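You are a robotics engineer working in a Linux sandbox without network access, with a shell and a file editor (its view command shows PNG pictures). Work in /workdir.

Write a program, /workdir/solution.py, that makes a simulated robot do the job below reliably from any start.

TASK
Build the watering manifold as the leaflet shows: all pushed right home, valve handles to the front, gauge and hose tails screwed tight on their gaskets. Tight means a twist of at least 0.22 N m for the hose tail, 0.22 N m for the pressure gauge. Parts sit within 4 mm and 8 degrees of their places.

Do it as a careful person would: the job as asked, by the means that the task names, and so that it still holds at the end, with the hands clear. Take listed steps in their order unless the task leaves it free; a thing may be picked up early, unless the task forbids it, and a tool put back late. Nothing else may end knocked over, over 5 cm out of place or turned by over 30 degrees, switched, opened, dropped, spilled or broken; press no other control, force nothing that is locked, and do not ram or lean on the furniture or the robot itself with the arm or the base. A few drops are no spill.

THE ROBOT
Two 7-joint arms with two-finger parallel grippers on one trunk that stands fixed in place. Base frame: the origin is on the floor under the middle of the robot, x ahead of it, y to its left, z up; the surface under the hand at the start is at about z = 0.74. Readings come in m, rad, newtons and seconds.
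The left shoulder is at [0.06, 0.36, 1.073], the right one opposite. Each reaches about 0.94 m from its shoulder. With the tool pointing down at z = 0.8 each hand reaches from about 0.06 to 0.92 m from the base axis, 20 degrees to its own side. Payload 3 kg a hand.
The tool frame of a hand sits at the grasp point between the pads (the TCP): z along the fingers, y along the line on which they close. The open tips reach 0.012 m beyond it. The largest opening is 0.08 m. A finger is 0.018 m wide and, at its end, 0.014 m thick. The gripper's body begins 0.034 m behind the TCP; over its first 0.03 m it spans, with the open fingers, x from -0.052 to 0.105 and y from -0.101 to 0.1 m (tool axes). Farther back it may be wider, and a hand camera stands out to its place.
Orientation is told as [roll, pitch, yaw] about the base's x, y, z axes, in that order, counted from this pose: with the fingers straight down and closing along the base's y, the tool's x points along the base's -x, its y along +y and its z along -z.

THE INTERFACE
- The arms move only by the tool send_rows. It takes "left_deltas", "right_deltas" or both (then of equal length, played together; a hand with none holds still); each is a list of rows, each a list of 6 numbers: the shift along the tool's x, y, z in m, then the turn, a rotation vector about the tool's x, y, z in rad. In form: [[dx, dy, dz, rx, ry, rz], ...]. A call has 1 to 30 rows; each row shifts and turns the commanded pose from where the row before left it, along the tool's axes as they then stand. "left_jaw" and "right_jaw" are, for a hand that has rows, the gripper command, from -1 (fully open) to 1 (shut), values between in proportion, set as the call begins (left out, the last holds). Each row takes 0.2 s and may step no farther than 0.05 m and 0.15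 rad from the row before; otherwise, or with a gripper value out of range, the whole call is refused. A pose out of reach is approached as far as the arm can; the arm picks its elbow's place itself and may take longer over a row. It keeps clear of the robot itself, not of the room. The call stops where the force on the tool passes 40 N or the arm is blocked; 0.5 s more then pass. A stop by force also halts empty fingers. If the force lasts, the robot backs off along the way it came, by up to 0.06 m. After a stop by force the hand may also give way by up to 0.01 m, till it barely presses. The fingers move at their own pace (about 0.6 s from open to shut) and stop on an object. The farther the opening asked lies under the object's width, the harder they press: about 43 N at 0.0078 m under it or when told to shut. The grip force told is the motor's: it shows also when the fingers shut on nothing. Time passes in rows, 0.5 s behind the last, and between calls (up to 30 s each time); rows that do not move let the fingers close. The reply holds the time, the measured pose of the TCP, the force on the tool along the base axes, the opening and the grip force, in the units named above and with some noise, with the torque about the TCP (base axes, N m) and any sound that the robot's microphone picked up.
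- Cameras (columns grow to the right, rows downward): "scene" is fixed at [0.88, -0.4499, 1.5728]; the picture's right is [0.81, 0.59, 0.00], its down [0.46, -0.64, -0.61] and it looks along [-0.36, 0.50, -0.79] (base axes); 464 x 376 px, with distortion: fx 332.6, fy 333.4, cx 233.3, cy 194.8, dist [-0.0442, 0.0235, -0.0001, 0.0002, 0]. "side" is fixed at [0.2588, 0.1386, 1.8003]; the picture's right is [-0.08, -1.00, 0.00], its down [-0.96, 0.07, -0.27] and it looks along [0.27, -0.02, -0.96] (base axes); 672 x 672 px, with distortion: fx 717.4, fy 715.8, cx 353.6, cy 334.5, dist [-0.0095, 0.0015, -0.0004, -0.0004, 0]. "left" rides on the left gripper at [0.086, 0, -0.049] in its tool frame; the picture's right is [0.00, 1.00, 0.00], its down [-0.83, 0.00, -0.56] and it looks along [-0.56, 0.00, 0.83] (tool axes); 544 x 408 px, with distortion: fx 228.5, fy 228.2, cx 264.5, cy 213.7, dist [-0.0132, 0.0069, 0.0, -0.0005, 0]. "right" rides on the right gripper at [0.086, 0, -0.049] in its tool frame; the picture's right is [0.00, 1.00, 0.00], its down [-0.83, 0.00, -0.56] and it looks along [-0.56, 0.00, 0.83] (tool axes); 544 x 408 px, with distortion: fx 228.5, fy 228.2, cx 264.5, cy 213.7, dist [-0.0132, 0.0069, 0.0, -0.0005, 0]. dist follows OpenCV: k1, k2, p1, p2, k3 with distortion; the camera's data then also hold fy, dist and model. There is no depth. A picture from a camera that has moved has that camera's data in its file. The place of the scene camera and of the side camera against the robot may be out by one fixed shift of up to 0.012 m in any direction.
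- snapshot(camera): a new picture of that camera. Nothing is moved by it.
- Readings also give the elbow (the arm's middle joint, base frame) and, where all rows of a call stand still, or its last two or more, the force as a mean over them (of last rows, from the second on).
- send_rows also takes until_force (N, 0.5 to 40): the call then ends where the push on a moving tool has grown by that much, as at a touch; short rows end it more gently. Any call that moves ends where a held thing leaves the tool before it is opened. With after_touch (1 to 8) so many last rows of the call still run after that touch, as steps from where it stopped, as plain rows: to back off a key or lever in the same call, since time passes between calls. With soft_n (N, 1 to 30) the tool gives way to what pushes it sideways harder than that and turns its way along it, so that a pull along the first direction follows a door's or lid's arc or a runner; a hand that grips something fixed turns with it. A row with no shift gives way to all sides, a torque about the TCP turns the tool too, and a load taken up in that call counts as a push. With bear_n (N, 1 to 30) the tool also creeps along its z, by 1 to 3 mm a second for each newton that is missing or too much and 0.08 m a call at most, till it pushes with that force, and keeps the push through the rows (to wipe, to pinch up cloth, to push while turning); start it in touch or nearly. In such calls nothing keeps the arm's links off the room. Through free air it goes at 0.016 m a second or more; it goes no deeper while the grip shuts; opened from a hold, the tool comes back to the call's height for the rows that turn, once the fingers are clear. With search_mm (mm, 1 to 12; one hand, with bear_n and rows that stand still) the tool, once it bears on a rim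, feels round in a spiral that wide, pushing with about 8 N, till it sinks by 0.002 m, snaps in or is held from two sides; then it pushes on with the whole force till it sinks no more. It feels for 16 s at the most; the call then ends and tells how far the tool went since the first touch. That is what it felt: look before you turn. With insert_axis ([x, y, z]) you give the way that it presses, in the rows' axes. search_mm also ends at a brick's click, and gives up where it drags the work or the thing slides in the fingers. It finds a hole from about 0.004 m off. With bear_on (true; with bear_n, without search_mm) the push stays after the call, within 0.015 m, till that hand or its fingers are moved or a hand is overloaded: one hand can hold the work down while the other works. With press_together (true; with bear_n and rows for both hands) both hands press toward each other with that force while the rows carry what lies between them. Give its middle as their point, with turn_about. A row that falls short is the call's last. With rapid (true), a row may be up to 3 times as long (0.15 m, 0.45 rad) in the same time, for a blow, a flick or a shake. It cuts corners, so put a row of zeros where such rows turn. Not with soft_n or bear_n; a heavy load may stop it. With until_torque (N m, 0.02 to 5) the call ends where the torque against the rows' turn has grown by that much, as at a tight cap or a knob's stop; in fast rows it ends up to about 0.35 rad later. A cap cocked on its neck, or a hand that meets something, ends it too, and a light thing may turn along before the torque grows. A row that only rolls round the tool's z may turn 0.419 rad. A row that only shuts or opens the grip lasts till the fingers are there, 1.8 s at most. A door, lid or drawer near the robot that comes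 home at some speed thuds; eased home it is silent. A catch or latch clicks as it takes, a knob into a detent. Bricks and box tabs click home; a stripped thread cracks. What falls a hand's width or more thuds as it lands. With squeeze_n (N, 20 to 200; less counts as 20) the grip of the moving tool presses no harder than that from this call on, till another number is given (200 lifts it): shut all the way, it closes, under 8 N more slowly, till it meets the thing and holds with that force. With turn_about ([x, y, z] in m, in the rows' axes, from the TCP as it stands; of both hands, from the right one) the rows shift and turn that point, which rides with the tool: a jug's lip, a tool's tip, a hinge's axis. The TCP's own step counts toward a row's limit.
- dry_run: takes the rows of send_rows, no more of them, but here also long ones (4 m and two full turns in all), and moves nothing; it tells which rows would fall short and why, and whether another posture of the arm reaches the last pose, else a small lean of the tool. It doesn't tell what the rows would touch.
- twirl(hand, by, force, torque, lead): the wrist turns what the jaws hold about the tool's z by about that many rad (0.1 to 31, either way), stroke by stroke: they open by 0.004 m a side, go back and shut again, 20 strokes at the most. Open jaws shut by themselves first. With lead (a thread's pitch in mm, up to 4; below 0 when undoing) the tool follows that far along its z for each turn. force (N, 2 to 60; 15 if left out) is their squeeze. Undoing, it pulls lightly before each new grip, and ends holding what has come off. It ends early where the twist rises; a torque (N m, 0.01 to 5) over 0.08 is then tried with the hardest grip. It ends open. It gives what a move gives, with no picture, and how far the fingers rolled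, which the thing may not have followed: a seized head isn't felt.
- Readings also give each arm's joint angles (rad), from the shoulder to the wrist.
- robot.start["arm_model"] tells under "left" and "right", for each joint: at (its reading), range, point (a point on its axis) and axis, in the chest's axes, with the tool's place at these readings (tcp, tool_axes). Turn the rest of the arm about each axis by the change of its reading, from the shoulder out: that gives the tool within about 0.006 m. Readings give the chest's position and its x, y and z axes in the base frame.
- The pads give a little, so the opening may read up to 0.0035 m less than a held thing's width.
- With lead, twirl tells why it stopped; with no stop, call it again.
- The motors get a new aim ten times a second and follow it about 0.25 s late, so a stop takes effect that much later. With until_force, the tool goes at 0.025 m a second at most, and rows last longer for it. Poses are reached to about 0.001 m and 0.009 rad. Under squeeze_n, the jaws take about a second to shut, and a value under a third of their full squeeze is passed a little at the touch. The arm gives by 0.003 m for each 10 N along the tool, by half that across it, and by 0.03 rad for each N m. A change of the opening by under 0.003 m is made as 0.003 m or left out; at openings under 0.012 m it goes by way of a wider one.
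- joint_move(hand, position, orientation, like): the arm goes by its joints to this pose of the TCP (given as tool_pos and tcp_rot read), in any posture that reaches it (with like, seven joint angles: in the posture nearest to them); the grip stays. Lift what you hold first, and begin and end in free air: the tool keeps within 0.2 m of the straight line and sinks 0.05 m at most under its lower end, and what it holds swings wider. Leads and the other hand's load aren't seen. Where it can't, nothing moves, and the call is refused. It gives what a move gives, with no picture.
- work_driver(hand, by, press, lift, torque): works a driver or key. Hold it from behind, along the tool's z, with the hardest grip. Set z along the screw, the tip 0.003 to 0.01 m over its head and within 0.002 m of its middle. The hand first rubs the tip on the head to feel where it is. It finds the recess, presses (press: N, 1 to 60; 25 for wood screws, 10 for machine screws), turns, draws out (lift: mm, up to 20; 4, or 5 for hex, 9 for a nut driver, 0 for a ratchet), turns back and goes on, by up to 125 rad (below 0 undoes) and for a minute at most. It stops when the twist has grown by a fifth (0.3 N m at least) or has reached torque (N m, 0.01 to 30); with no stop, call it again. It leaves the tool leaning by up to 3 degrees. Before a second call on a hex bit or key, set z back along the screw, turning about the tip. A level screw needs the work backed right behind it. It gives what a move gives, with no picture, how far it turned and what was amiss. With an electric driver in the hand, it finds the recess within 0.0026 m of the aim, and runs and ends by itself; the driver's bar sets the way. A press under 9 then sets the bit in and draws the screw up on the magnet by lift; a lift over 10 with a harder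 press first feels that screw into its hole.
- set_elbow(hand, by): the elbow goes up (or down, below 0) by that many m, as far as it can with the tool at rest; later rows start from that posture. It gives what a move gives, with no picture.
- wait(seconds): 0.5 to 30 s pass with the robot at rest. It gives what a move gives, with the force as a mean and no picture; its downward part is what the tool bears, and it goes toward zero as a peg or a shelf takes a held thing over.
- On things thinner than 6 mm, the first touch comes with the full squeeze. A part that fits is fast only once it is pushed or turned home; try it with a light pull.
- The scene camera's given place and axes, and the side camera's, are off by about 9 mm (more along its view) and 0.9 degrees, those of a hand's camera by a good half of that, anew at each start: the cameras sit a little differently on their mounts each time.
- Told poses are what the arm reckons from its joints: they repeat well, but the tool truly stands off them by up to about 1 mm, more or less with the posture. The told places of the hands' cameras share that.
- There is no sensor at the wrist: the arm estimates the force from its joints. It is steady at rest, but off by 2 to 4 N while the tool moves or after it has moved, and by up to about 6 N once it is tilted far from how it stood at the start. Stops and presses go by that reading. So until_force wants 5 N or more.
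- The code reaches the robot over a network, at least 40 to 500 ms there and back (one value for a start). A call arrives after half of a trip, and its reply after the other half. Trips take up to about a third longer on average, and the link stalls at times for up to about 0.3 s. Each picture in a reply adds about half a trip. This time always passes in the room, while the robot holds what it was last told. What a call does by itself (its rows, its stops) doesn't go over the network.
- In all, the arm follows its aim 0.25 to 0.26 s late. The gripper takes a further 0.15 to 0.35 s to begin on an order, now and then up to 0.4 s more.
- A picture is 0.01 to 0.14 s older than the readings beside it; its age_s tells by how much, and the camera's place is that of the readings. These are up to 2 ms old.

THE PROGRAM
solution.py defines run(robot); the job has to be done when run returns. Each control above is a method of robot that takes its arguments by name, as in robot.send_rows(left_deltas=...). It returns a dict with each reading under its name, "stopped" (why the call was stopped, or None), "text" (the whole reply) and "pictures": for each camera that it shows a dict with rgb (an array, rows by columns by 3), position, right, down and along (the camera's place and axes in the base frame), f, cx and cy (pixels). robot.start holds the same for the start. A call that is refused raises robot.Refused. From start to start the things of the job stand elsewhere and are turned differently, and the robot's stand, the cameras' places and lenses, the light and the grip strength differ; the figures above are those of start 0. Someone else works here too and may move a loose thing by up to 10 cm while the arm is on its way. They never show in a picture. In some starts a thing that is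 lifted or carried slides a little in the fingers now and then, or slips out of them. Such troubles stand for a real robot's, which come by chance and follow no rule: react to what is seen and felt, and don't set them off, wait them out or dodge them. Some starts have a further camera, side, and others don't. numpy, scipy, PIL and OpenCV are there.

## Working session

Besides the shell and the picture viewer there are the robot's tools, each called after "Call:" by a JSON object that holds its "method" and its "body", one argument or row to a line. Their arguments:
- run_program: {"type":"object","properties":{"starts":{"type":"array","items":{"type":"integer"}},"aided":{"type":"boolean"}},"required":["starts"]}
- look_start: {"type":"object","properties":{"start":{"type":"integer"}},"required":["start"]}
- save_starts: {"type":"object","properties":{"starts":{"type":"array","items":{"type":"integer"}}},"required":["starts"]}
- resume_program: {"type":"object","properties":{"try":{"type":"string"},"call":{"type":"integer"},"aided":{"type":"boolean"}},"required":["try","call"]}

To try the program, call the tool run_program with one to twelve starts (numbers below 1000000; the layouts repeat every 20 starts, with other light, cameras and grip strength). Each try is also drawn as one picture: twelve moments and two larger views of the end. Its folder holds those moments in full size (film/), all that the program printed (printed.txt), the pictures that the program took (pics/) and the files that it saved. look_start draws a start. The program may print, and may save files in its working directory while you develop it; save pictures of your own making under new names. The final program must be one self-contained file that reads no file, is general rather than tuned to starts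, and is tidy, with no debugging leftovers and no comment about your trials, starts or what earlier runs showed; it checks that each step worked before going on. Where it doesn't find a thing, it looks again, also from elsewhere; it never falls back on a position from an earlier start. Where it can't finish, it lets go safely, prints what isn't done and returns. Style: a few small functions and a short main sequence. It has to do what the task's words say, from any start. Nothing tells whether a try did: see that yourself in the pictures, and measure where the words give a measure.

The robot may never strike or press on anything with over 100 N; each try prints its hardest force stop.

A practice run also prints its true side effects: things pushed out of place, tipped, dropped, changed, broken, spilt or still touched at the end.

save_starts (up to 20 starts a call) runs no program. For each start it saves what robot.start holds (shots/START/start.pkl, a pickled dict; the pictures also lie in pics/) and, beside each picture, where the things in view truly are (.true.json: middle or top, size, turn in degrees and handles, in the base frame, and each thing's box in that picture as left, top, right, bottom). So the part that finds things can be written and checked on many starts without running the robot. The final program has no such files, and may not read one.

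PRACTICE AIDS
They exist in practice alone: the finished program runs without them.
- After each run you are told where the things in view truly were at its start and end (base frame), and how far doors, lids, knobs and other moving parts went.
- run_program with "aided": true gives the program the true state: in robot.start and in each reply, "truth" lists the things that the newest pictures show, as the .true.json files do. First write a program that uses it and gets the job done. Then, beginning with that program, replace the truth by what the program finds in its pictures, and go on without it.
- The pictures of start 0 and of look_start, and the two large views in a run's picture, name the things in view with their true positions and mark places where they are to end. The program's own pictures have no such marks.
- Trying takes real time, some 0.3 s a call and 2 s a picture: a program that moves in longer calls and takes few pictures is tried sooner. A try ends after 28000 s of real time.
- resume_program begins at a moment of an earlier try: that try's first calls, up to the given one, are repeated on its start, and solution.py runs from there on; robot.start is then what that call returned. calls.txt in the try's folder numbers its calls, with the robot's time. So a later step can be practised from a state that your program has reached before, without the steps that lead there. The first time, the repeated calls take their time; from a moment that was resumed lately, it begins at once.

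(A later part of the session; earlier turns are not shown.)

```bash
cd /workdir && cat src/g_plan.py src/h_look.py
```

```text
# ---------------------------------------------------------------- planning

@dataclass
class Kind:
    """How a part is handled."""
    height: float  # where it is gripped, over its foot
    width: float  # its width there
    depth: float  # how far it goes onto its stem
    slide: float  # how far it may slide in the fingers and still be held


KINDS = {'end': Kind(0.022, 0.032, 0.022, 0), 'riser': Kind(0.058, 0.026, 0.0275, 0.02),
         'valve': Kind(0.05, 0.04, 0.024, 0.02), 'fallen valve': Kind(0.078, 0.026, 0, 0),
         'gasket': Kind(0.005, 0.034, 0.014, 0), 'fallen gasket': Kind(0.0135, 0.034, 0.014, 0),
         'adaptor': Kind(0.028, 0.036, 0.024, 0.02), 'tail': Kind(0.018, 0.034, 0.0105, 0.01),
         'gauge': Kind(0.046, 0.05, 0.0105, 0.01)}
PITCHES = deg([0, -15, 15, -27, 27, 42, 55])
SPINS = [frame(yaw=yaw) for yaw in deg(np.arange(0, 360, 15))]
PLAY = 0.016  # by this much the jaws are wider than a part when they come and go
TOUCH = 0.0022  # a smaller gap counts as touching
SHIFT_COST = 5


def kind(thing):
    """A fallen valve has its handle in the way and is taken by its spigot; a gasket off its peg, by the very tips."""
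    name = thing.name.split()[-1]
    fallen = {'valve': thing.pose.tilt > 1, 'gasket': thing.pose.pos[2] < TABLE + 0.019}.get(name)
    return KINDS['fallen ' + name if fallen else name]


@dataclass
class Plan:
    """An arm takes a thing by a grip (the tool in the thing's frame) and brings it to a goal, against a way."""
    cost: float
    arm: Arm
    thing: Thing
    grip: Pose
    opening: float
    goal: Pose
    way: np.ndarray
    seeming: np.ndarray = None  # how far off the thing seemed in the hand's camera just after it was gripped

    def seat(self, out=0.0):
        """The pose of the tool when the thing is that far from its goal."""
        return (self.goal @ self.grip).moved(self.way * out)

    def gap(self):
        """How far the held thing still is from its goal."""
        return (self.arm.pose.pos - self.seat().pos) @ self.way

    def poses(self):
        return way_in(self.thing.pose @ self.grip, UP) + way_in(self.seat(), self.way)


def way_in(pose, way):
    """The poses on the way to a pose, the last first: from above, and then against that way."""
    return [pose.moved(way * out + UP * up) for out, up in ((0, 0), (0.02, 0), (0.045, 0), (0.045, 0.04), (0.045, 0.08))]


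def lowest(pose, boxes):
    return (pose @ corners(boxes))[:, 2].min() - TABLE


def clearance(poses, boxes, *clouds):
    """For each pose of the tool and each cloud of points: how far the tool's boxes stay from it, up to 2 cm."""
    points, owners = np.vstack(clouds), np.repeat(np.arange(len(clouds)), [len(cloud) for cloud in clouds])
    low, high = boxes[:, 0].min(0) - 0.02, boxes[:, 1].max(0) + 0.02
    gaps = np.full((len(poses), len(clouds)), 0.02)
    for pose, row in zip(poses, gaps):
        local = pose.inverse() @ points
        near = np.flatnonzero((local[:, 0] > low[0]) & (local[:, 0] < high[0]))
        near = near[((local[near] > low) & (local[near] < high)).all(1)]
        beyond = np.maximum(boxes[:, None, 0] - local[near], local[near] - boxes[:, None, 1])
        np.minimum.at(row, owners[near], beyond.max(-1).min(0))
    return gaps


def crowding(gaps):
    """The cost of such gaps: the first is that to what is fixed, the others are to parts that could be shifted."""
    if gaps[0] < TOUCH:
        return np.inf
    return SHIFT_COST * np.sum(gaps < TOUCH) + 3 * max(1 - gaps[gaps >= TOUCH].min() / 0.012, 0) ** 2


def costs(arm, poses, way, boxes, clouds):
    """How awkward each pose is for the arm, when it comes in against that way; infinite where it can't."""
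    keys = np.round([np.r_[pose.pos * 10, pose.rot.ravel()] for pose in poses], 2) + 0.0
    _, first, back = np.unique(keys, axis=0, return_index=True, return_inverse=True)
    poses, cost = [poses[k] for k in first], np.full(len(first), np.inf)
    angles, slack = arm.linkage.solve(poses)
    slack = np.minimum(slack, arm.linkage.solve([pose.moved(way * 0.04 + UP * 0.06) for pose in poses])[1])
    elbow_room = cKDTree(np.vstack(clouds)).query(arm.linkage.forward(angles)[2][:, 5])[0]
    clouds = [cloud[np.linalg.norm(cloud - poses[0].pos, axis=1) < 0.36] for cloud in clouds]
    for k in np.flatnonzero((slack > 0.04) & (elbow_room > 0.075)):
        if lowest(poses[k], boxes) > 0.001:
            lean = np.pi - poses[k].tilt
            cost[k] = (crowding(clearance(way_in(poses[k], way), boxes, *clouds).min(0)) + lean * (0.6 + 0.4 * lean)
                       + 0.1 * abs(angles[k, 6]) + 2 * max(1 - slack[k] / 0.4, 0) ** 2)
    return cost[back.ravel()]


def grips(thing, pitches, anyhow):
    """The ways to take a thing, across its axis or else anyhow: poses of the tool in the thing's frame."""
    points, axis = [thing.pose @ (UP * kind(thing).height)], thing.pose.axis
    if anyhow:
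        points, yaws = [thing.middle + axis * shift for shift in (0, -0.008, 0.008)], deg(np.arange(0, 360, 15))
    elif 'valve' in thing.name and axis[2] > 0.9:
        yaws = thing.pose.yaw + deg([-30, -15, 0, 15, 30, 150, 165, 180, 195, 210])
    elif abs(axis[2]) < 0.99:
        yaws = np.arctan2(axis[1], axis[0]) + deg([0, 180])
    else:
        yaws = thing.pose.yaw + deg(np.arange(0, 360, 30 if thing.name == 'gasket' else 15))
    levels = [0.002 - lowest(hand([0, 0, 0], 0, pitch), hand_boxes(OPEN)) for pitch in pitches]
    return [thing.pose.inverse() @ hand(point, yaw, pitch).raised(level)
            for point in points for yaw in yaws for pitch, level in zip(pitches, levels)]


def best_plan(bench, arms, things, goals, way, pitches=PITCHES, limit=np.inf, anyhow=False):
    """The least awkward way to bring one of the things to one of the goals, or None if it costs more than limit."""
    best = None
    for choice in (pitches[:1], pitches[1:]):
        for arm, thing in itertools.product(arms, things) if len(choice) else ():
            options, opening = grips(thing, choice, anyhow), OPEN if anyhow else kind(thing).width + PLAY
            boxes, others = hand_boxes(opening), [part for part in bench.loose() if part is not thing]
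            skins = [part.skin for part in others]
            taking = costs(arm, [thing.pose @ grip for grip in options], UP, boxes, [bench.points(others), *skins])
            usable = [k for k in np.argsort(taking)[:10 if anyhow else None] if taking[k] < limit]
            if usable:
                placing = costs(arm, [goal @ options[k] for k in usable for goal in goals], way, boxes,
                                [bench.points(bench.loose()), *skins])
                total = taking[usable, None] + placing.reshape(len(usable), -1)
                k, goal = np.unravel_index(total.argmin(), total.shape)
                if total.min() < limit:
                    limit = total.min()
                    best = Plan(limit, arm, thing, options[usable[k]], opening, goals[goal], way)
        if limit < 1.3:
            break
    return best


def blockers(bench, poses, opening, but=None):
    """The loose parts that the hand would touch at those poses."""
    return [part for part in bench.loose()
            if part is not but and clearance(poses, hand_boxes(opening), part.skin).min() < TOUCH]


def free_spots(bench, thing, busy):
    """A few spots with room around them, off the busy poses of a hand, by preference in reach of both arms."""
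    spots = bench.spots[:, :2]
    room = cKDTree(np.vstack([bench.points()] + [pose @ corners(hand_boxes(OPEN)) for pose in busy])[:, :2]).query(spots)[0]
    reach = np.array([np.linalg.norm(spots - arm.linkage.points[0, :2], axis=1) for arm in bench.arms])
    merit = np.minimum(room, 0.1) - 0.4 * np.maximum(reach.max(0) - 0.74, 0) - 0.4 * np.maximum(0.36 - reach.min(0), 0)
    merit = np.where(room > 0.05, merit - 0.02 * np.linalg.norm(spots - thing.middle[:2], axis=1), -np.inf)
    for _ in range(4):
        best = spots[merit.argmax()]
        if np.isfinite(merit.max()):
            yield np.r_[best, 0]
        merit[np.linalg.norm(spots - best, axis=1) < 0.1] = -np.inf


def plan_aside(bench, thing, busy, anyhow):
    """A plan for putting a thing on a free spot, or None. Held across its axis, it is turned as upright as can be."""
    centred = thing.pose.moved(-thing.middle)
    hinge = unit(np.cross(centred.axis + X * 1e-6, UP))
    swings = [0] if anyhow else [centred.tilt] + [swing for swing in deg([87, 76, 0]) if swing < centred.tilt - 0.01]
    for swing, spot in itertools.product(swings, list(free_spots(bench, thing, busy))):
        turned = grounded(thing.shape, Pose(spot * 0, turn(hinge * swing)) @ centred)
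        goals = [(spin @ turned).moved(spot + UP * 0.001) for spin in SPINS]
        plan = best_plan(bench, bench.arms, [thing], goals, UP, limit=SHIFT_COST, anyhow=anyhow)
        if plan:
            return plan
    return None


def holding_width(stem):
    return 0.036 if 'valve' in stem.name else 0.046


def hold_path(bench, arm, stem, nut):
    """The way on which an arm, camera down, comes to hold a valve by its handle or the adaptor by its foot.

    It stays under the other hand, which twirls the nut. Returns the cost and the poses; these are None if there is no way.
    """
    front, boxes = bench.fixtures[0].pose.yaw, hand_boxes(holding_width(stem))
    if 'valve' in stem.name:
        point, yaws = frame(*stem.pose.pos, front) @ (-0.0355, 0, 0.0175), (0, 10, -10)
    else:
        point, yaws = stem.pose @ (0, 0, 0.006), (15, 25, 35, 45, 60, 75, 90)
    tool = nut.pose @ hand(UP * kind(nut).height)
    twirling = [tool @ (np.hypot(*np.abs(box[:, :2]).max(0)) * part * spin.rot[0] + UP * box[1, 2])
                for box in hand_boxes(kind(nut).width + 0.008) for part in (0.6, 0.8, 1) for spin in SPINS]
    clouds = [np.vstack([bench.points(bench.loose()), nut.skin, twirling])] + [part.skin for part in bench.loose()]
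    options = []
    for yaw, pitch in itertools.product(yaws, (-62, -66, -70, -74, -77)):
        hold = hand(point, front + deg(yaw), deg(pitch))
        path = [hold.moved(-hold.axis * (0.008 + out)) for out in (0.11, 0.07, 0.035, 0.015, 0)]
        options.append((crowding(clearance(path, boxes, *clouds).min(0)) + abs(yaw) / 200, path))
    for rank, (cost, path) in enumerate(sorted(options, key=lambda option: option[0])):
        path = [hand(path[0].pos + [-0.02, 0.15 * arm.side, 0.08], front, deg(-30))] + path
        if np.isfinite(cost) and arm.reaches(path):
            return cost + (rank > 0), path
    return np.inf, None
# ---------------------------------------------------------------- getting about and looking

# Where the left hand looks from (x, y, yaw, pitch); the right one mirrors it.
OUTLOOKS = ((0.4, 0.42, 0, 0.35), (0.62, 0.4, 0, 0.55), (0.7, 0.26, -1.3, 0.55), (0.62, 0.1, 0, 0.55), (0.4, 0.14, 0, 0.35))
CAMERA_AT, CAMERA_ALONG = np.array([0.086, 0, -0.049]), np.array([-0.56, 0, 0.83])
NEAR, FAR = (4, 3, 2, 1.5), (16, 12, 8, 5, 3, 2, 1.5)  # how far, in pixels, edges are sought in each round of a fit


def cross(bench, arm, goal, opening=None):
    """Takes the hand up, across and down to goal, nowhere higher than it takes to stay clear of everything."""
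    path, posture = arm.route(goal)
    held = arm.load.grip.inverse() @ arm.load.thing.shape.skin if arm.load else np.array([-Y, Y]) * 0.04
    boxes = np.vstack([hand_boxes(OPEN), [[held.min(0) - 0.012, held.max(0) + 0.012]]])
    points = bench.points(without=[arm.load.thing] if arm.load else [])

    def clear(pose):
        return lowest(pose, boxes) > 0.08 and clearance([pose], boxes, points).min() > 0.015

    needed = [next((level for level in np.arange(0.84, 1.08, 0.01) if clear(pose.raised(level))), 1.08) for pose in path]
    rows = np.arange(len(path))
    path = [pose.raised(np.max(needed - 0.025 * np.maximum(abs(rows - row) - 1, 0))) for row, pose in enumerate(path)]
    if path[0].pos[2] > arm.aim.pos[2]:
        arm.move(path[0])
    arm.swing(path, posture, opening)
    if path[-1].pos[2] > goal.pos[2]:
        arm.move(goal)


def park(bench, arm):
    goal = hand([0.33, 0.56 * arm.side, 1.08])
    if np.linalg.norm(arm.aim.pos - goal.pos) > 0.02:
        cross(bench, arm, goal)


def travel(bench, arm, goal, opening=None):
    park(bench, bench.other(arm))
    cross(bench, arm, goal, opening)


def look_from(bench, arm, choices):
    """For each list of poses, a view from the first one that is in easy reach and clear."""
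    views = []
    for poses in choices:
        good = (arm.linkage.solve(poses)[1] > 0.15) & (clearance(poses, hand_boxes(OPEN), bench.points())[:, 0] > 0.015)
        if good.any():
            travel(bench, arm, poses[good.argmax()], OPEN)
            views.append(arm.look())
    return views


def aimed(point, yaw, pitch, distance):
    """The pose of the tool in which its camera looks at a point."""
    tool = hand([0, 0, 0], yaw, pitch)
    return tool.moved(point - tool @ (CAMERA_AT + distance * CAMERA_ALONG))


def learn_camera(bench, arm):
    """Looks at the manifold and the strip from several sides to learn how the camera sits. Returns the views."""
    middle, views = bench.fixtures[1].pose.pos + [0.04, 0, 0.02], []
    for further in (0, 0.03, 0.06):
        views += look_from(bench, arm, [
            [aimed(middle + Y * aside * arm.side, yaw * less * arm.side, pitch, 0.21 + further)
             for aside in (0, 0.05, 0.1, 0.15) for less in (1, 0.8)]
            for yaw, pitch in ((1, 0), (0, 0), (0, 0.6), (-1.3, 0.15), (-2.6, 0.3))])
        if calibrate(arm, views, bench.fixtures) > 0.55:
            return views
        arm.camera.mount = np.zeros(6)
        bench.find_fixtures(Evidence(views))
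    raise Trouble(f'the {arm.name} camera does not show the manifold as it should be')


def survey(bench):
    """Looks over the whole table, each time from somewhat other places, and takes stock."""
    views, shift = [], (0, 0.4, -0.4)[bench.surveys % 3]
    bench.surveys += 1
    for arm in bench.arms:
        own = look_from(bench, arm, [[hand([x, y * arm.side, 1.04], (yaw + more) * arm.side, pitch) for more in (shift, 0)]
                                     for x, y, yaw, pitch in OUTLOOKS])
        arm.camera.learn_green(own)
        views += own
    evidence = Evidence(views)
    if bench.calibrated:
        bench.find_fixtures(evidence, known=bench.fixtures[:1])
        refine(bench.fixtures[1], views, FAR)
    else:
        bench.find_fixtures(evidence)
        bench.map_table(evidence)
        for arm in reversed(bench.arms):
            views += learn_camera(bench, arm)
        evidence, bench.calibrated = Evidence(views), True
    bench.find_parts(evidence, views)
    bench.map_table(evidence)


def check_unmoved(bench, view):
    """Makes sure that the view shows no bare table where a loose part is thought to be."""
    for part in bench.loose():
        points = part.pose @ part.shape.inside
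        points = points[view.shows(points) & (np.linalg.norm(points - view.pose.pos, axis=1) < 0.3)]
        if len(points) > 40 and view.sample(view.paints(), view.project(points))[:, HUES['table']].mean() > 0.5:
            raise Trouble(f'the {part.name} is not where it was')


def locate(thing, view):
    """Lays a loose part on its edges in the view, seeking further off if they are not where they were expected."""
    expected = thing.pose
    for reaches in (NEAR, FAR):
        if refine(thing, [view], reaches) > 0.35:
            return
        thing.pose = expected
    raise Trouble(f'the {thing.name} is not seen where it should be')


def sighting(name, home, views):
    """Such a part as the views show it on its stem, however far on and however turned; None if it is not there."""
    yaws = deg(np.arange(0, 360, 20)) if 'valve' in name else [0]
    seated = Thing(name, home, mounted=True)
    outs = np.arange(0, kind(seated).depth + 0.002, 0.004)
    guesses = [replace(seated, pose=home @ frame(z=out, yaw=yaw)) for out in outs for yaw in yaws]
    guesses = sorted(guesses, key=lambda guess: -likeness(guess, views))[:4] + [seated]
    spread = np.r_[0.001 + 0.002 * np.abs(home.axis), 0.03, 0.03, 0.15]
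    ratings = [(refine(guess, views, NEAR, spread), likeness(guess, views)) for guess in guesses]
    best = np.argmax(np.sum(ratings, axis=1))
    return guesses[best] if min(ratings[best]) > 0.3 else None


def look_at_stem(bench, name, home, stem):
    """Looks from two sides whether such a part has stayed on its stem. Returns it, or None."""
    arm = bench.arms[int(home.pos[1] < 0)]
    bench.parts.append(Thing(name, home, mounted=True))
    views = look_from(bench, arm, [[aimed(home.pos + UP * 0.02, yaw * less, 0.15, distance)
                                    for distance in (0.2, 0.23, 0.27) for less in (1, 0.6)] for yaw in (-0.7, 0.7)])
    return sighting(name, home, views)


def misplacement(stem, home, view):
    """How far sideways from home the view shows the mouth of the stem."""
    seen, mouth = replace(stem), home @ (UP * 0.01)
    lean = 0.03 * stem.fitted
    if refine(seen, [view], NEAR, (0.0015, 0.0015, 0.0005, lean, lean, 5 * lean)) < 0.35:
        return np.zeros(3)
    shift = seen.pose @ (stem.pose.inverse() @ mouth) - mouth
    return shift - home.axis * (shift @ home.axis)


def slid(grip, values):
    """The grip after the thing has shifted along the tool's axes and tipped between the pads."""
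    return grip @ frame(*values[:3], pitch=values[3]).inverse()


def in_hand(view, plan, values, spread):
    """Fits the held thing to a view. Returns how it has slid, and the share of its contours that was met."""
    return fit_edges([view], [plan.thing.shape], lambda values: [view.tool @ slid(plan.grip, values).inverse()],
                     values, np.array(spread))


def check_grip(view, plan):
    """Corrects the grip if the view shows that the thing has slid since it was taken."""
    down = -UP @ (plan.thing.pose @ plan.grip).rot
    _, kept = in_hand(view, plan, plan.seeming, (0.0003, 0.0003, 0.0003, 0.005))
    fits = [in_hand(view, plan, plan.seeming + np.r_[down * slide, pitch], (0.0003, 0.0003, 0.001, 0.03))
            for slide in np.arange(0, kind(plan.thing).slide, 0.003) for pitch in np.arange(-3, 4) * 0.08]
    values, met = max(fits, key=lambda fit: fit[1])
    if met > kept + 0.15:
        plan.grip = slid(plan.grip, values - plan.seeming)


def gasket_slide(view, plan):
    """How far the view shows the held gasket below its place between the pads."""
    rings = {slide: Thing('gasket', view.tool @ frame(z=slide) @ plan.grip.inverse()) for slide in np.arange(-2, 16) / 1000}
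    slide = max(rings, key=lambda slide: likeness(rings[slide], [view]))
    return slide if likeness(rings[slide], [view]) > 0.45 else np.inf
```

```bash
cd /workdir && cat src/i_work.py src/j_main.py
```

```text
# ---------------------------------------------------------------- handling the parts

def take(bench, plan):
    """Goes to a part, looks at it from close by, closes on it and lifts it, unless it is on its stem already."""
    arm, thing = plan.arm, plan.thing
    travel(bench, arm, (thing.pose @ plan.grip).moved(UP * 0.06), plan.opening)
    view = arm.look()
    check_unmoved(bench, view)
    locate(thing, view)
    arm.move((thing.pose @ plan.grip).moved(UP * 0.045))
    arm.move(thing.pose @ plan.grip, 0.005, until_force=10)
    (pinch if thing.name == 'gasket' else grasp)(plan)
    arm.load = plan
    if not thing.mounted:
        arm.move(arm.aim.moved(UP * 0.02), 0.005)


def grasp(plan):
    """Grips a rigid part, and notes how it looks in the hand."""
    arm, thing = plan.arm, plan.thing
    for _ in range(3):
        width = arm.jaws(0)
        if arm.read('grip_force') > 10:
            break
    if not (width > 0.012 if plan.opening == OPEN else -0.005 < width - kind(thing).width < 0.004):
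        raise Trouble(f'the fingers did not close on the {thing.name}')
    plan.grip = thing.pose.inverse() @ arm.pose
    plan.seeming, _ = in_hand(arm.look(), plan, np.zeros(4), (0.002, 0.002, 0.002, 0.02))


def reach_round(plan):
    """Centres the fingers on a gasket, with their tips well past it, or else just off what it lies on."""
    arm, ring = plan.arm, plan.thing
    pose = ring.pose @ plan.grip
    arm.settle(pose)
    sink = pose.pos[2] - ring.pose.pos[2] - KINDS['gasket'].height
    if sink > 0.002:
        arm.try_move(pose.moved(-UP * sink), 0.002, until_force=6)
        plan.grip = ring.pose.inverse() @ pose.moved(UP * (arm.pose.pos[2] + 0.0004 - pose.pos[2]))
        arm.settle(ring.pose @ plan.grip)


def pinch(plan):
    """Lifts a gasket, held so lightly that it stays round and does not creep out.

    The jaws move in whole millimetres from where they stand, so after a firm grip, going off and back leaves a light one.
    """
    reach_round(plan)
    arm, pose = plan.arm, plan.thing.pose @ plan.grip
    for asked in ((0.032, 0.032, 0.033, 0.031) if kind(plan.thing) is KINDS['gasket'] else (0.035, 0.034, 0.033)) * 2:
        arm.move(pose, opening=0.04)
        width = arm.jaws(asked)
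        if arm.read('grip_force') > 2:
            arm.jaws(width + 0.005)
            arm.jaws(width)
        if 0.5 < steady_grip(arm) < 1.7:
            arm.try_move(pose.moved(UP * 0.014), 0.002)
            if gasket_slide(arm.look(), plan) < 0.003:
                return
            arm.try_move(pose, 0.002)
            break
    raise Trouble('the gasket could not be held lightly')


def steady_grip(arm):
    forces = []
    for _ in range(3):
        arm.call('wait', seconds=0.5)
        forces.append(arm.read('grip_force'))
    return np.mean(forces)


def let_go(arm):
    """Opens the fingers and lifts them off the part."""
    arm.jaws(min(arm.read('width') + PLAY, OPEN))
    arm.load = None
    arm.move(arm.aim.moved(UP * 0.05), 0.01)


def put_down(bench, plan):
    """Sets the held part on the table."""
    travel(bench, plan.arm, plan.seat(0.03))
    plan.arm.try_move(plan.seat(), 0.005, until_force=8)
    let_go(plan.arm)
    plan.thing.pose = frame(*plan.goal.pos[:2], TABLE, plan.goal.yaw) if 0.01 < plan.goal.tilt < 0.7 else plan.goal


def shift_aside(bench, things, busy=()):
    """Moves the first of those things that can be moved to a free spot, if need be anyhow, or else a neighbour."""
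    def distance(part):
        return min(np.linalg.norm(part.middle - thing.middle) for thing in things)

    movable = [part for part in sorted(bench.loose(), key=distance) if not part.mounted and kind(part) != KINDS['gasket']]
    choices = [(thing, False) for thing in things if thing in movable]
    choices += [(thing, True) for thing, _ in choices if thing.pose.tilt > 1 and thing.name != 'gasket']
    choices += [(part, False) for part in movable if part not in things and distance(part) < 0.12]
    for thing, anyhow in choices:
        plan = plan_aside(bench, thing, busy, anyhow)
        if plan:
            take(bench, plan)
            put_down(bench, plan)
            return survey(bench) if anyhow else None
    raise Trouble(f'the {things[0].name} cannot be shifted')


def arrange(bench, name, home, arms, pitches=PITCHES):
    """A plan for bringing such a part home. What prevents that is moved first: a neighbour, or the part itself."""
    mounted = [thing for thing in bench.loose(name) if thing.mounted]
    goals = [home] if mounted or 'valve' in name else [home @ spin for spin in SPINS]
    for _ in range(7):
        things = mounted or bench.loose(name)
        if not things:
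            raise Trouble(f'no {name} is in sight')
        standing = [thing for thing in things if thing.pose.tilt < home.tilt + 0.3]
        plan = best_plan(bench, arms, standing, goals, home.axis, pitches)
        in_the_way = blockers(bench, plan.poses(), plan.opening, but=plan.thing) if plan else []
        if plan and not in_the_way:
            return plan
        shift_aside(bench, in_the_way + things, plan.poses() if plan else ())
    raise Trouble(f'there is no way to bring the {name} to its place')


def present(bench, plan, stem):
    """Holds the part just before the stem that takes it."""
    arm, depth = plan.arm, kind(plan.thing).depth
    travel(bench, arm, plan.seat(depth + 0.025))
    view = arm.look()
    if kind(plan.thing).slide:
        check_grip(view, plan)
    plan.goal = plan.goal.moved(misplacement(stem, plan.goal, view))
    arm.settle(plan.seat(depth + 0.003))


def feel_in(plan, slack, force):
    """Slides the part on; if it is stopped more than slack from its seat, it feels round for the opening."""
    arm = plan.arm
    arm.try_move(plan.seat(0.002), 0.004, until_force=7)
    if plan.gap() > slack:
        arm.follow([arm.aim] * 2, bear_n=force, search_mm=5, insert_axis=(-plan.way @ arm.aim.rot).tolist())


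def confirm(bench, plan):
    """Looks whether the part sits in its place, and if so counts it as fitted."""
    seen = sighting(plan.thing.name, plan.goal, [plan.arm.look()])
    if not seen or not in_place(seen, plan.goal):
        raise Trouble(f'the {plan.thing.name} is not seen in its place')
    plan.thing.pose, plan.thing.mounted, plan.thing.fitted = plan.goal, True, True


def in_place(thing, home):
    turned = abs(wrap(thing.pose.yaw - home.yaw)) if 'valve' in thing.name else 0
    return np.linalg.norm(thing.pose.pos - home.pos) < 0.004 and turned < deg(5)


def push_on(bench, name, home, stem):
    """Fits a part that is pushed home."""
    plan = arrange(bench, name, home, bench.arms)
    take(bench, plan)
    for _ in range(2):
        if plan.thing.mounted:
            plan.arm.move(plan.seat(plan.gap()))
        else:
            present(bench, plan, stem)
            feel_in(plan, 0.008, 20)
        plan.arm.try_move(plan.seat(-0.02), 0.002, until_force=25)
        if plan.gap() < 0.01:
            let_go(plan.arm)
            return confirm(bench, plan)
        plan.arm.move(plan.seat(kind(plan.thing).depth + 0.01), 0.005)
    raise Trouble(f'the {name} does not go home')


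def lay_gasket(bench, name, home, stem):
    """Puts a gasket over the spigot and strokes it down."""
    ring = next((ring for ring in bench.loose(name) if ring.mounted), None)
    if not ring:
        plan = arrange(bench, name, home, bench.arms, deg([0, -10, 10]))
        take(bench, plan)
        present(bench, plan, stem)
        plan.arm.move(plan.seat(max(0.011 - plan.grip.pos[2], 0.001)), 0.001)
        let_go(plan.arm)
        if not stroke_down(bench, plan.arm, plan.goal, stem):
            raise Trouble('the gasket is not on the spigot')
        ring = plan.thing
    ring.pose, ring.mounted, ring.fitted = home, True, True


def feel_for_gasket(bench, name, home, stem):
    """Feels whether a gasket has stayed on the spigot, and strokes it down. Returns it, or None."""
    arm = bench.arms[int(home.pos[1] < 0)]
    travel(bench, arm, hand(home.pos + UP * 0.06))
    stayed = stroke_down(bench, arm, home.moved(misplacement(stem, home, arm.look())), stem)
    return Thing(name, home, mounted=True) if stayed else None


def stroke_down(bench, arm, home, stem):
    """Runs the fingertips down beside the spigot, from side after side, till they get as low as a flat gasket lets them.

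    Tells whether there is a gasket: without one they get lower still.
    """
    top = home.pos + UP * 0.014
    poses = [hand(top, (arm.aim @ DOWN).yaw + yaw) for yaw in deg([45, -45, 90, -90, 0])]
    usable = np.isfinite(costs(arm, poses, UP, hand_boxes(0.045), [bench.points([stem])]))
    for pose in itertools.islice(itertools.cycle(itertools.compress(poses, usable)), 6):
        arm.move(pose.moved(UP * 0.025), opening=0.029)
        arm.settle(pose.moved(UP * 0.018))
        arm.try_move(pose.moved(-UP * 0.006), 0.002, until_force=6)
        gap = arm.pose.pos[2] - top[2]
        let_go(arm)
        if gap < 0.002:
            return gap > -0.0022
    raise Trouble('the gasket does not lie flat')


def choose_twirlers(bench, stem, nut):
    """The arms that may twirl the nut because the other one can hold the stem well; parts in its way are moved.

    If the nut is on the stem from an earlier go, the arms take turns.
    """
    started = any(part.mounted for part in bench.loose(nut.name))
    for _ in range(4):
        for arm in bench.arms:
            park(bench, arm)
        ways = [hold_path(bench, arm, stem, nut) for arm in bench.arms]
        least, path = min(ways, key=lambda way: way[0])
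        limit = SHIFT_COST if started else min(least + 0.8, SHIFT_COST)
        twirlers = [bench.other(arm) for arm, (cost, _) in zip(bench.arms, ways) if cost < limit]
        if twirlers:
            return [twirlers[bench.surveys % len(twirlers)]] if started else twirlers
        if path:
            shift_aside(bench, blockers(bench, path, holding_width(stem)), path)
    raise Trouble(f'no hand can hold the {stem.name}')


@contextmanager
def holding(bench, arm, stem, nut):
    """Holds the stem for the time being, and then goes back the way it came."""
    cost, path = hold_path(bench, arm, stem, nut)
    if cost >= SHIFT_COST:
        raise Trouble(f'the {arm.name} hand cannot get at the {stem.name}')
    passed = []
    try:
        for pose, pace in zip(path, (0.04, 0.03, 0.02, 0.02, 0.01, 0.01)):
            arm.move(pose, pace, opening=holding_width(stem))
            passed.append(pose)
        if arm.jaws(0) < 0.006:
            raise Trouble(f'the fingers did not close on the {stem.name}')
        yield
    finally:
        arm.jaws(holding_width(stem))
        for pose in reversed(passed):
            arm.try_move(pose, 0.02)


def screw_on(bench, name, home, stem):
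    """Fits a part with a nut: one hand twirls it tight while the other keeps the stem from turning along."""
    plan = arrange(bench, name, home, choose_twirlers(bench, stem, Thing(name, home)), PITCHES[:1])
    arm, stopped = plan.arm, ''
    take(bench, plan)
    if not plan.thing.mounted:
        present(bench, plan, stem)
    arm.load = None  # the thread takes the nut at the first touch, so it is never drawn back
    if plan.gap() > 0.008:
        feel_in(plan, 0.0095, 8)
    with holding(bench, bench.other(arm), stem, Thing(name, plan.goal)):
        for _ in range(6):
            stopped = stopped or arm.call('twirl', hand=arm.name, by=9.5, force=20, torque=0.3, lead=1.8)
    tight = 'rose to the torque' in stopped and plan.gap() < 0.005
    let_go(arm)
    if not tight:
        raise Trouble(f'the {name} did not get tight')
    confirm(bench, plan)
# ---------------------------------------------------------------- the job

def free_hands(bench):
    """Puts what is still held back where it was taken, and lifts both hands."""
    for arm in bench.arms:
        plan = arm.load
        with suppress(Trouble):
            if plan and arm.read('width') > 0.02 and not plan.thing.mounted:
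                if apart(arm.pose, plan.seat()) < 0.05:
                    arm.move(plan.seat(0.05), 0.005)
                put_down(bench, replace(plan, goal=plan.thing.pose, way=UP))
        with suppress(Trouble):
            let_go(arm)
            arm.move(arm.aim.raised(1.0))


def persist(bench, what, *steps):
    """Does the last of the steps. If it fails, frees the hands and does them all, a few times over."""
    for attempt in range(8):
        try:
            for step in steps if attempt else steps[-1:]:
                step()
            return
        except Trouble as trouble:
            print(f'{what}: {trouble}')
            free_hands(bench)
    raise Trouble(what)


def fit(bench, name, place):
    """Fits one part. After a mishap it first finds out whether the part has stayed on its stem, and where all else is."""
    home = bench.fixtures[0].pose @ place
    stems = [part for part in bench.parts if part.fitted and part.name != 'gasket'
             and np.linalg.norm((part.pose.pos - home.pos)[:2]) < 0.02]
    stem = max(stems, key=lambda part: part.pose.pos[2], default=bench.fixtures[0])
    work = {'gasket': lay_gasket, 'hose tail': screw_on, 'gauge': screw_on}.get(name, push_on)

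    def take_stock():
        stayed = (feel_for_gasket if name == 'gasket' else look_at_stem)(bench, name, home, stem)
        bench.parts = [part for part in bench.parts if part.fitted or not part.mounted] + ([stayed] if stayed else [])
        survey(bench)

    persist(bench, f'fitting the {name}', take_stock, lambda: work(bench, name, home, stem))


def run(robot):
    bench = Bench(robot)
    try:
        persist(bench, 'finding the parts', lambda: survey(bench))
        for name, place in LEAFLET:
            fit(bench, name, place)
    except Trouble as trouble:
        print(f'not done: {trouble}, and what comes after it')
    for arm in bench.arms:
        with suppress(Trouble):
            park(bench, arm)
```

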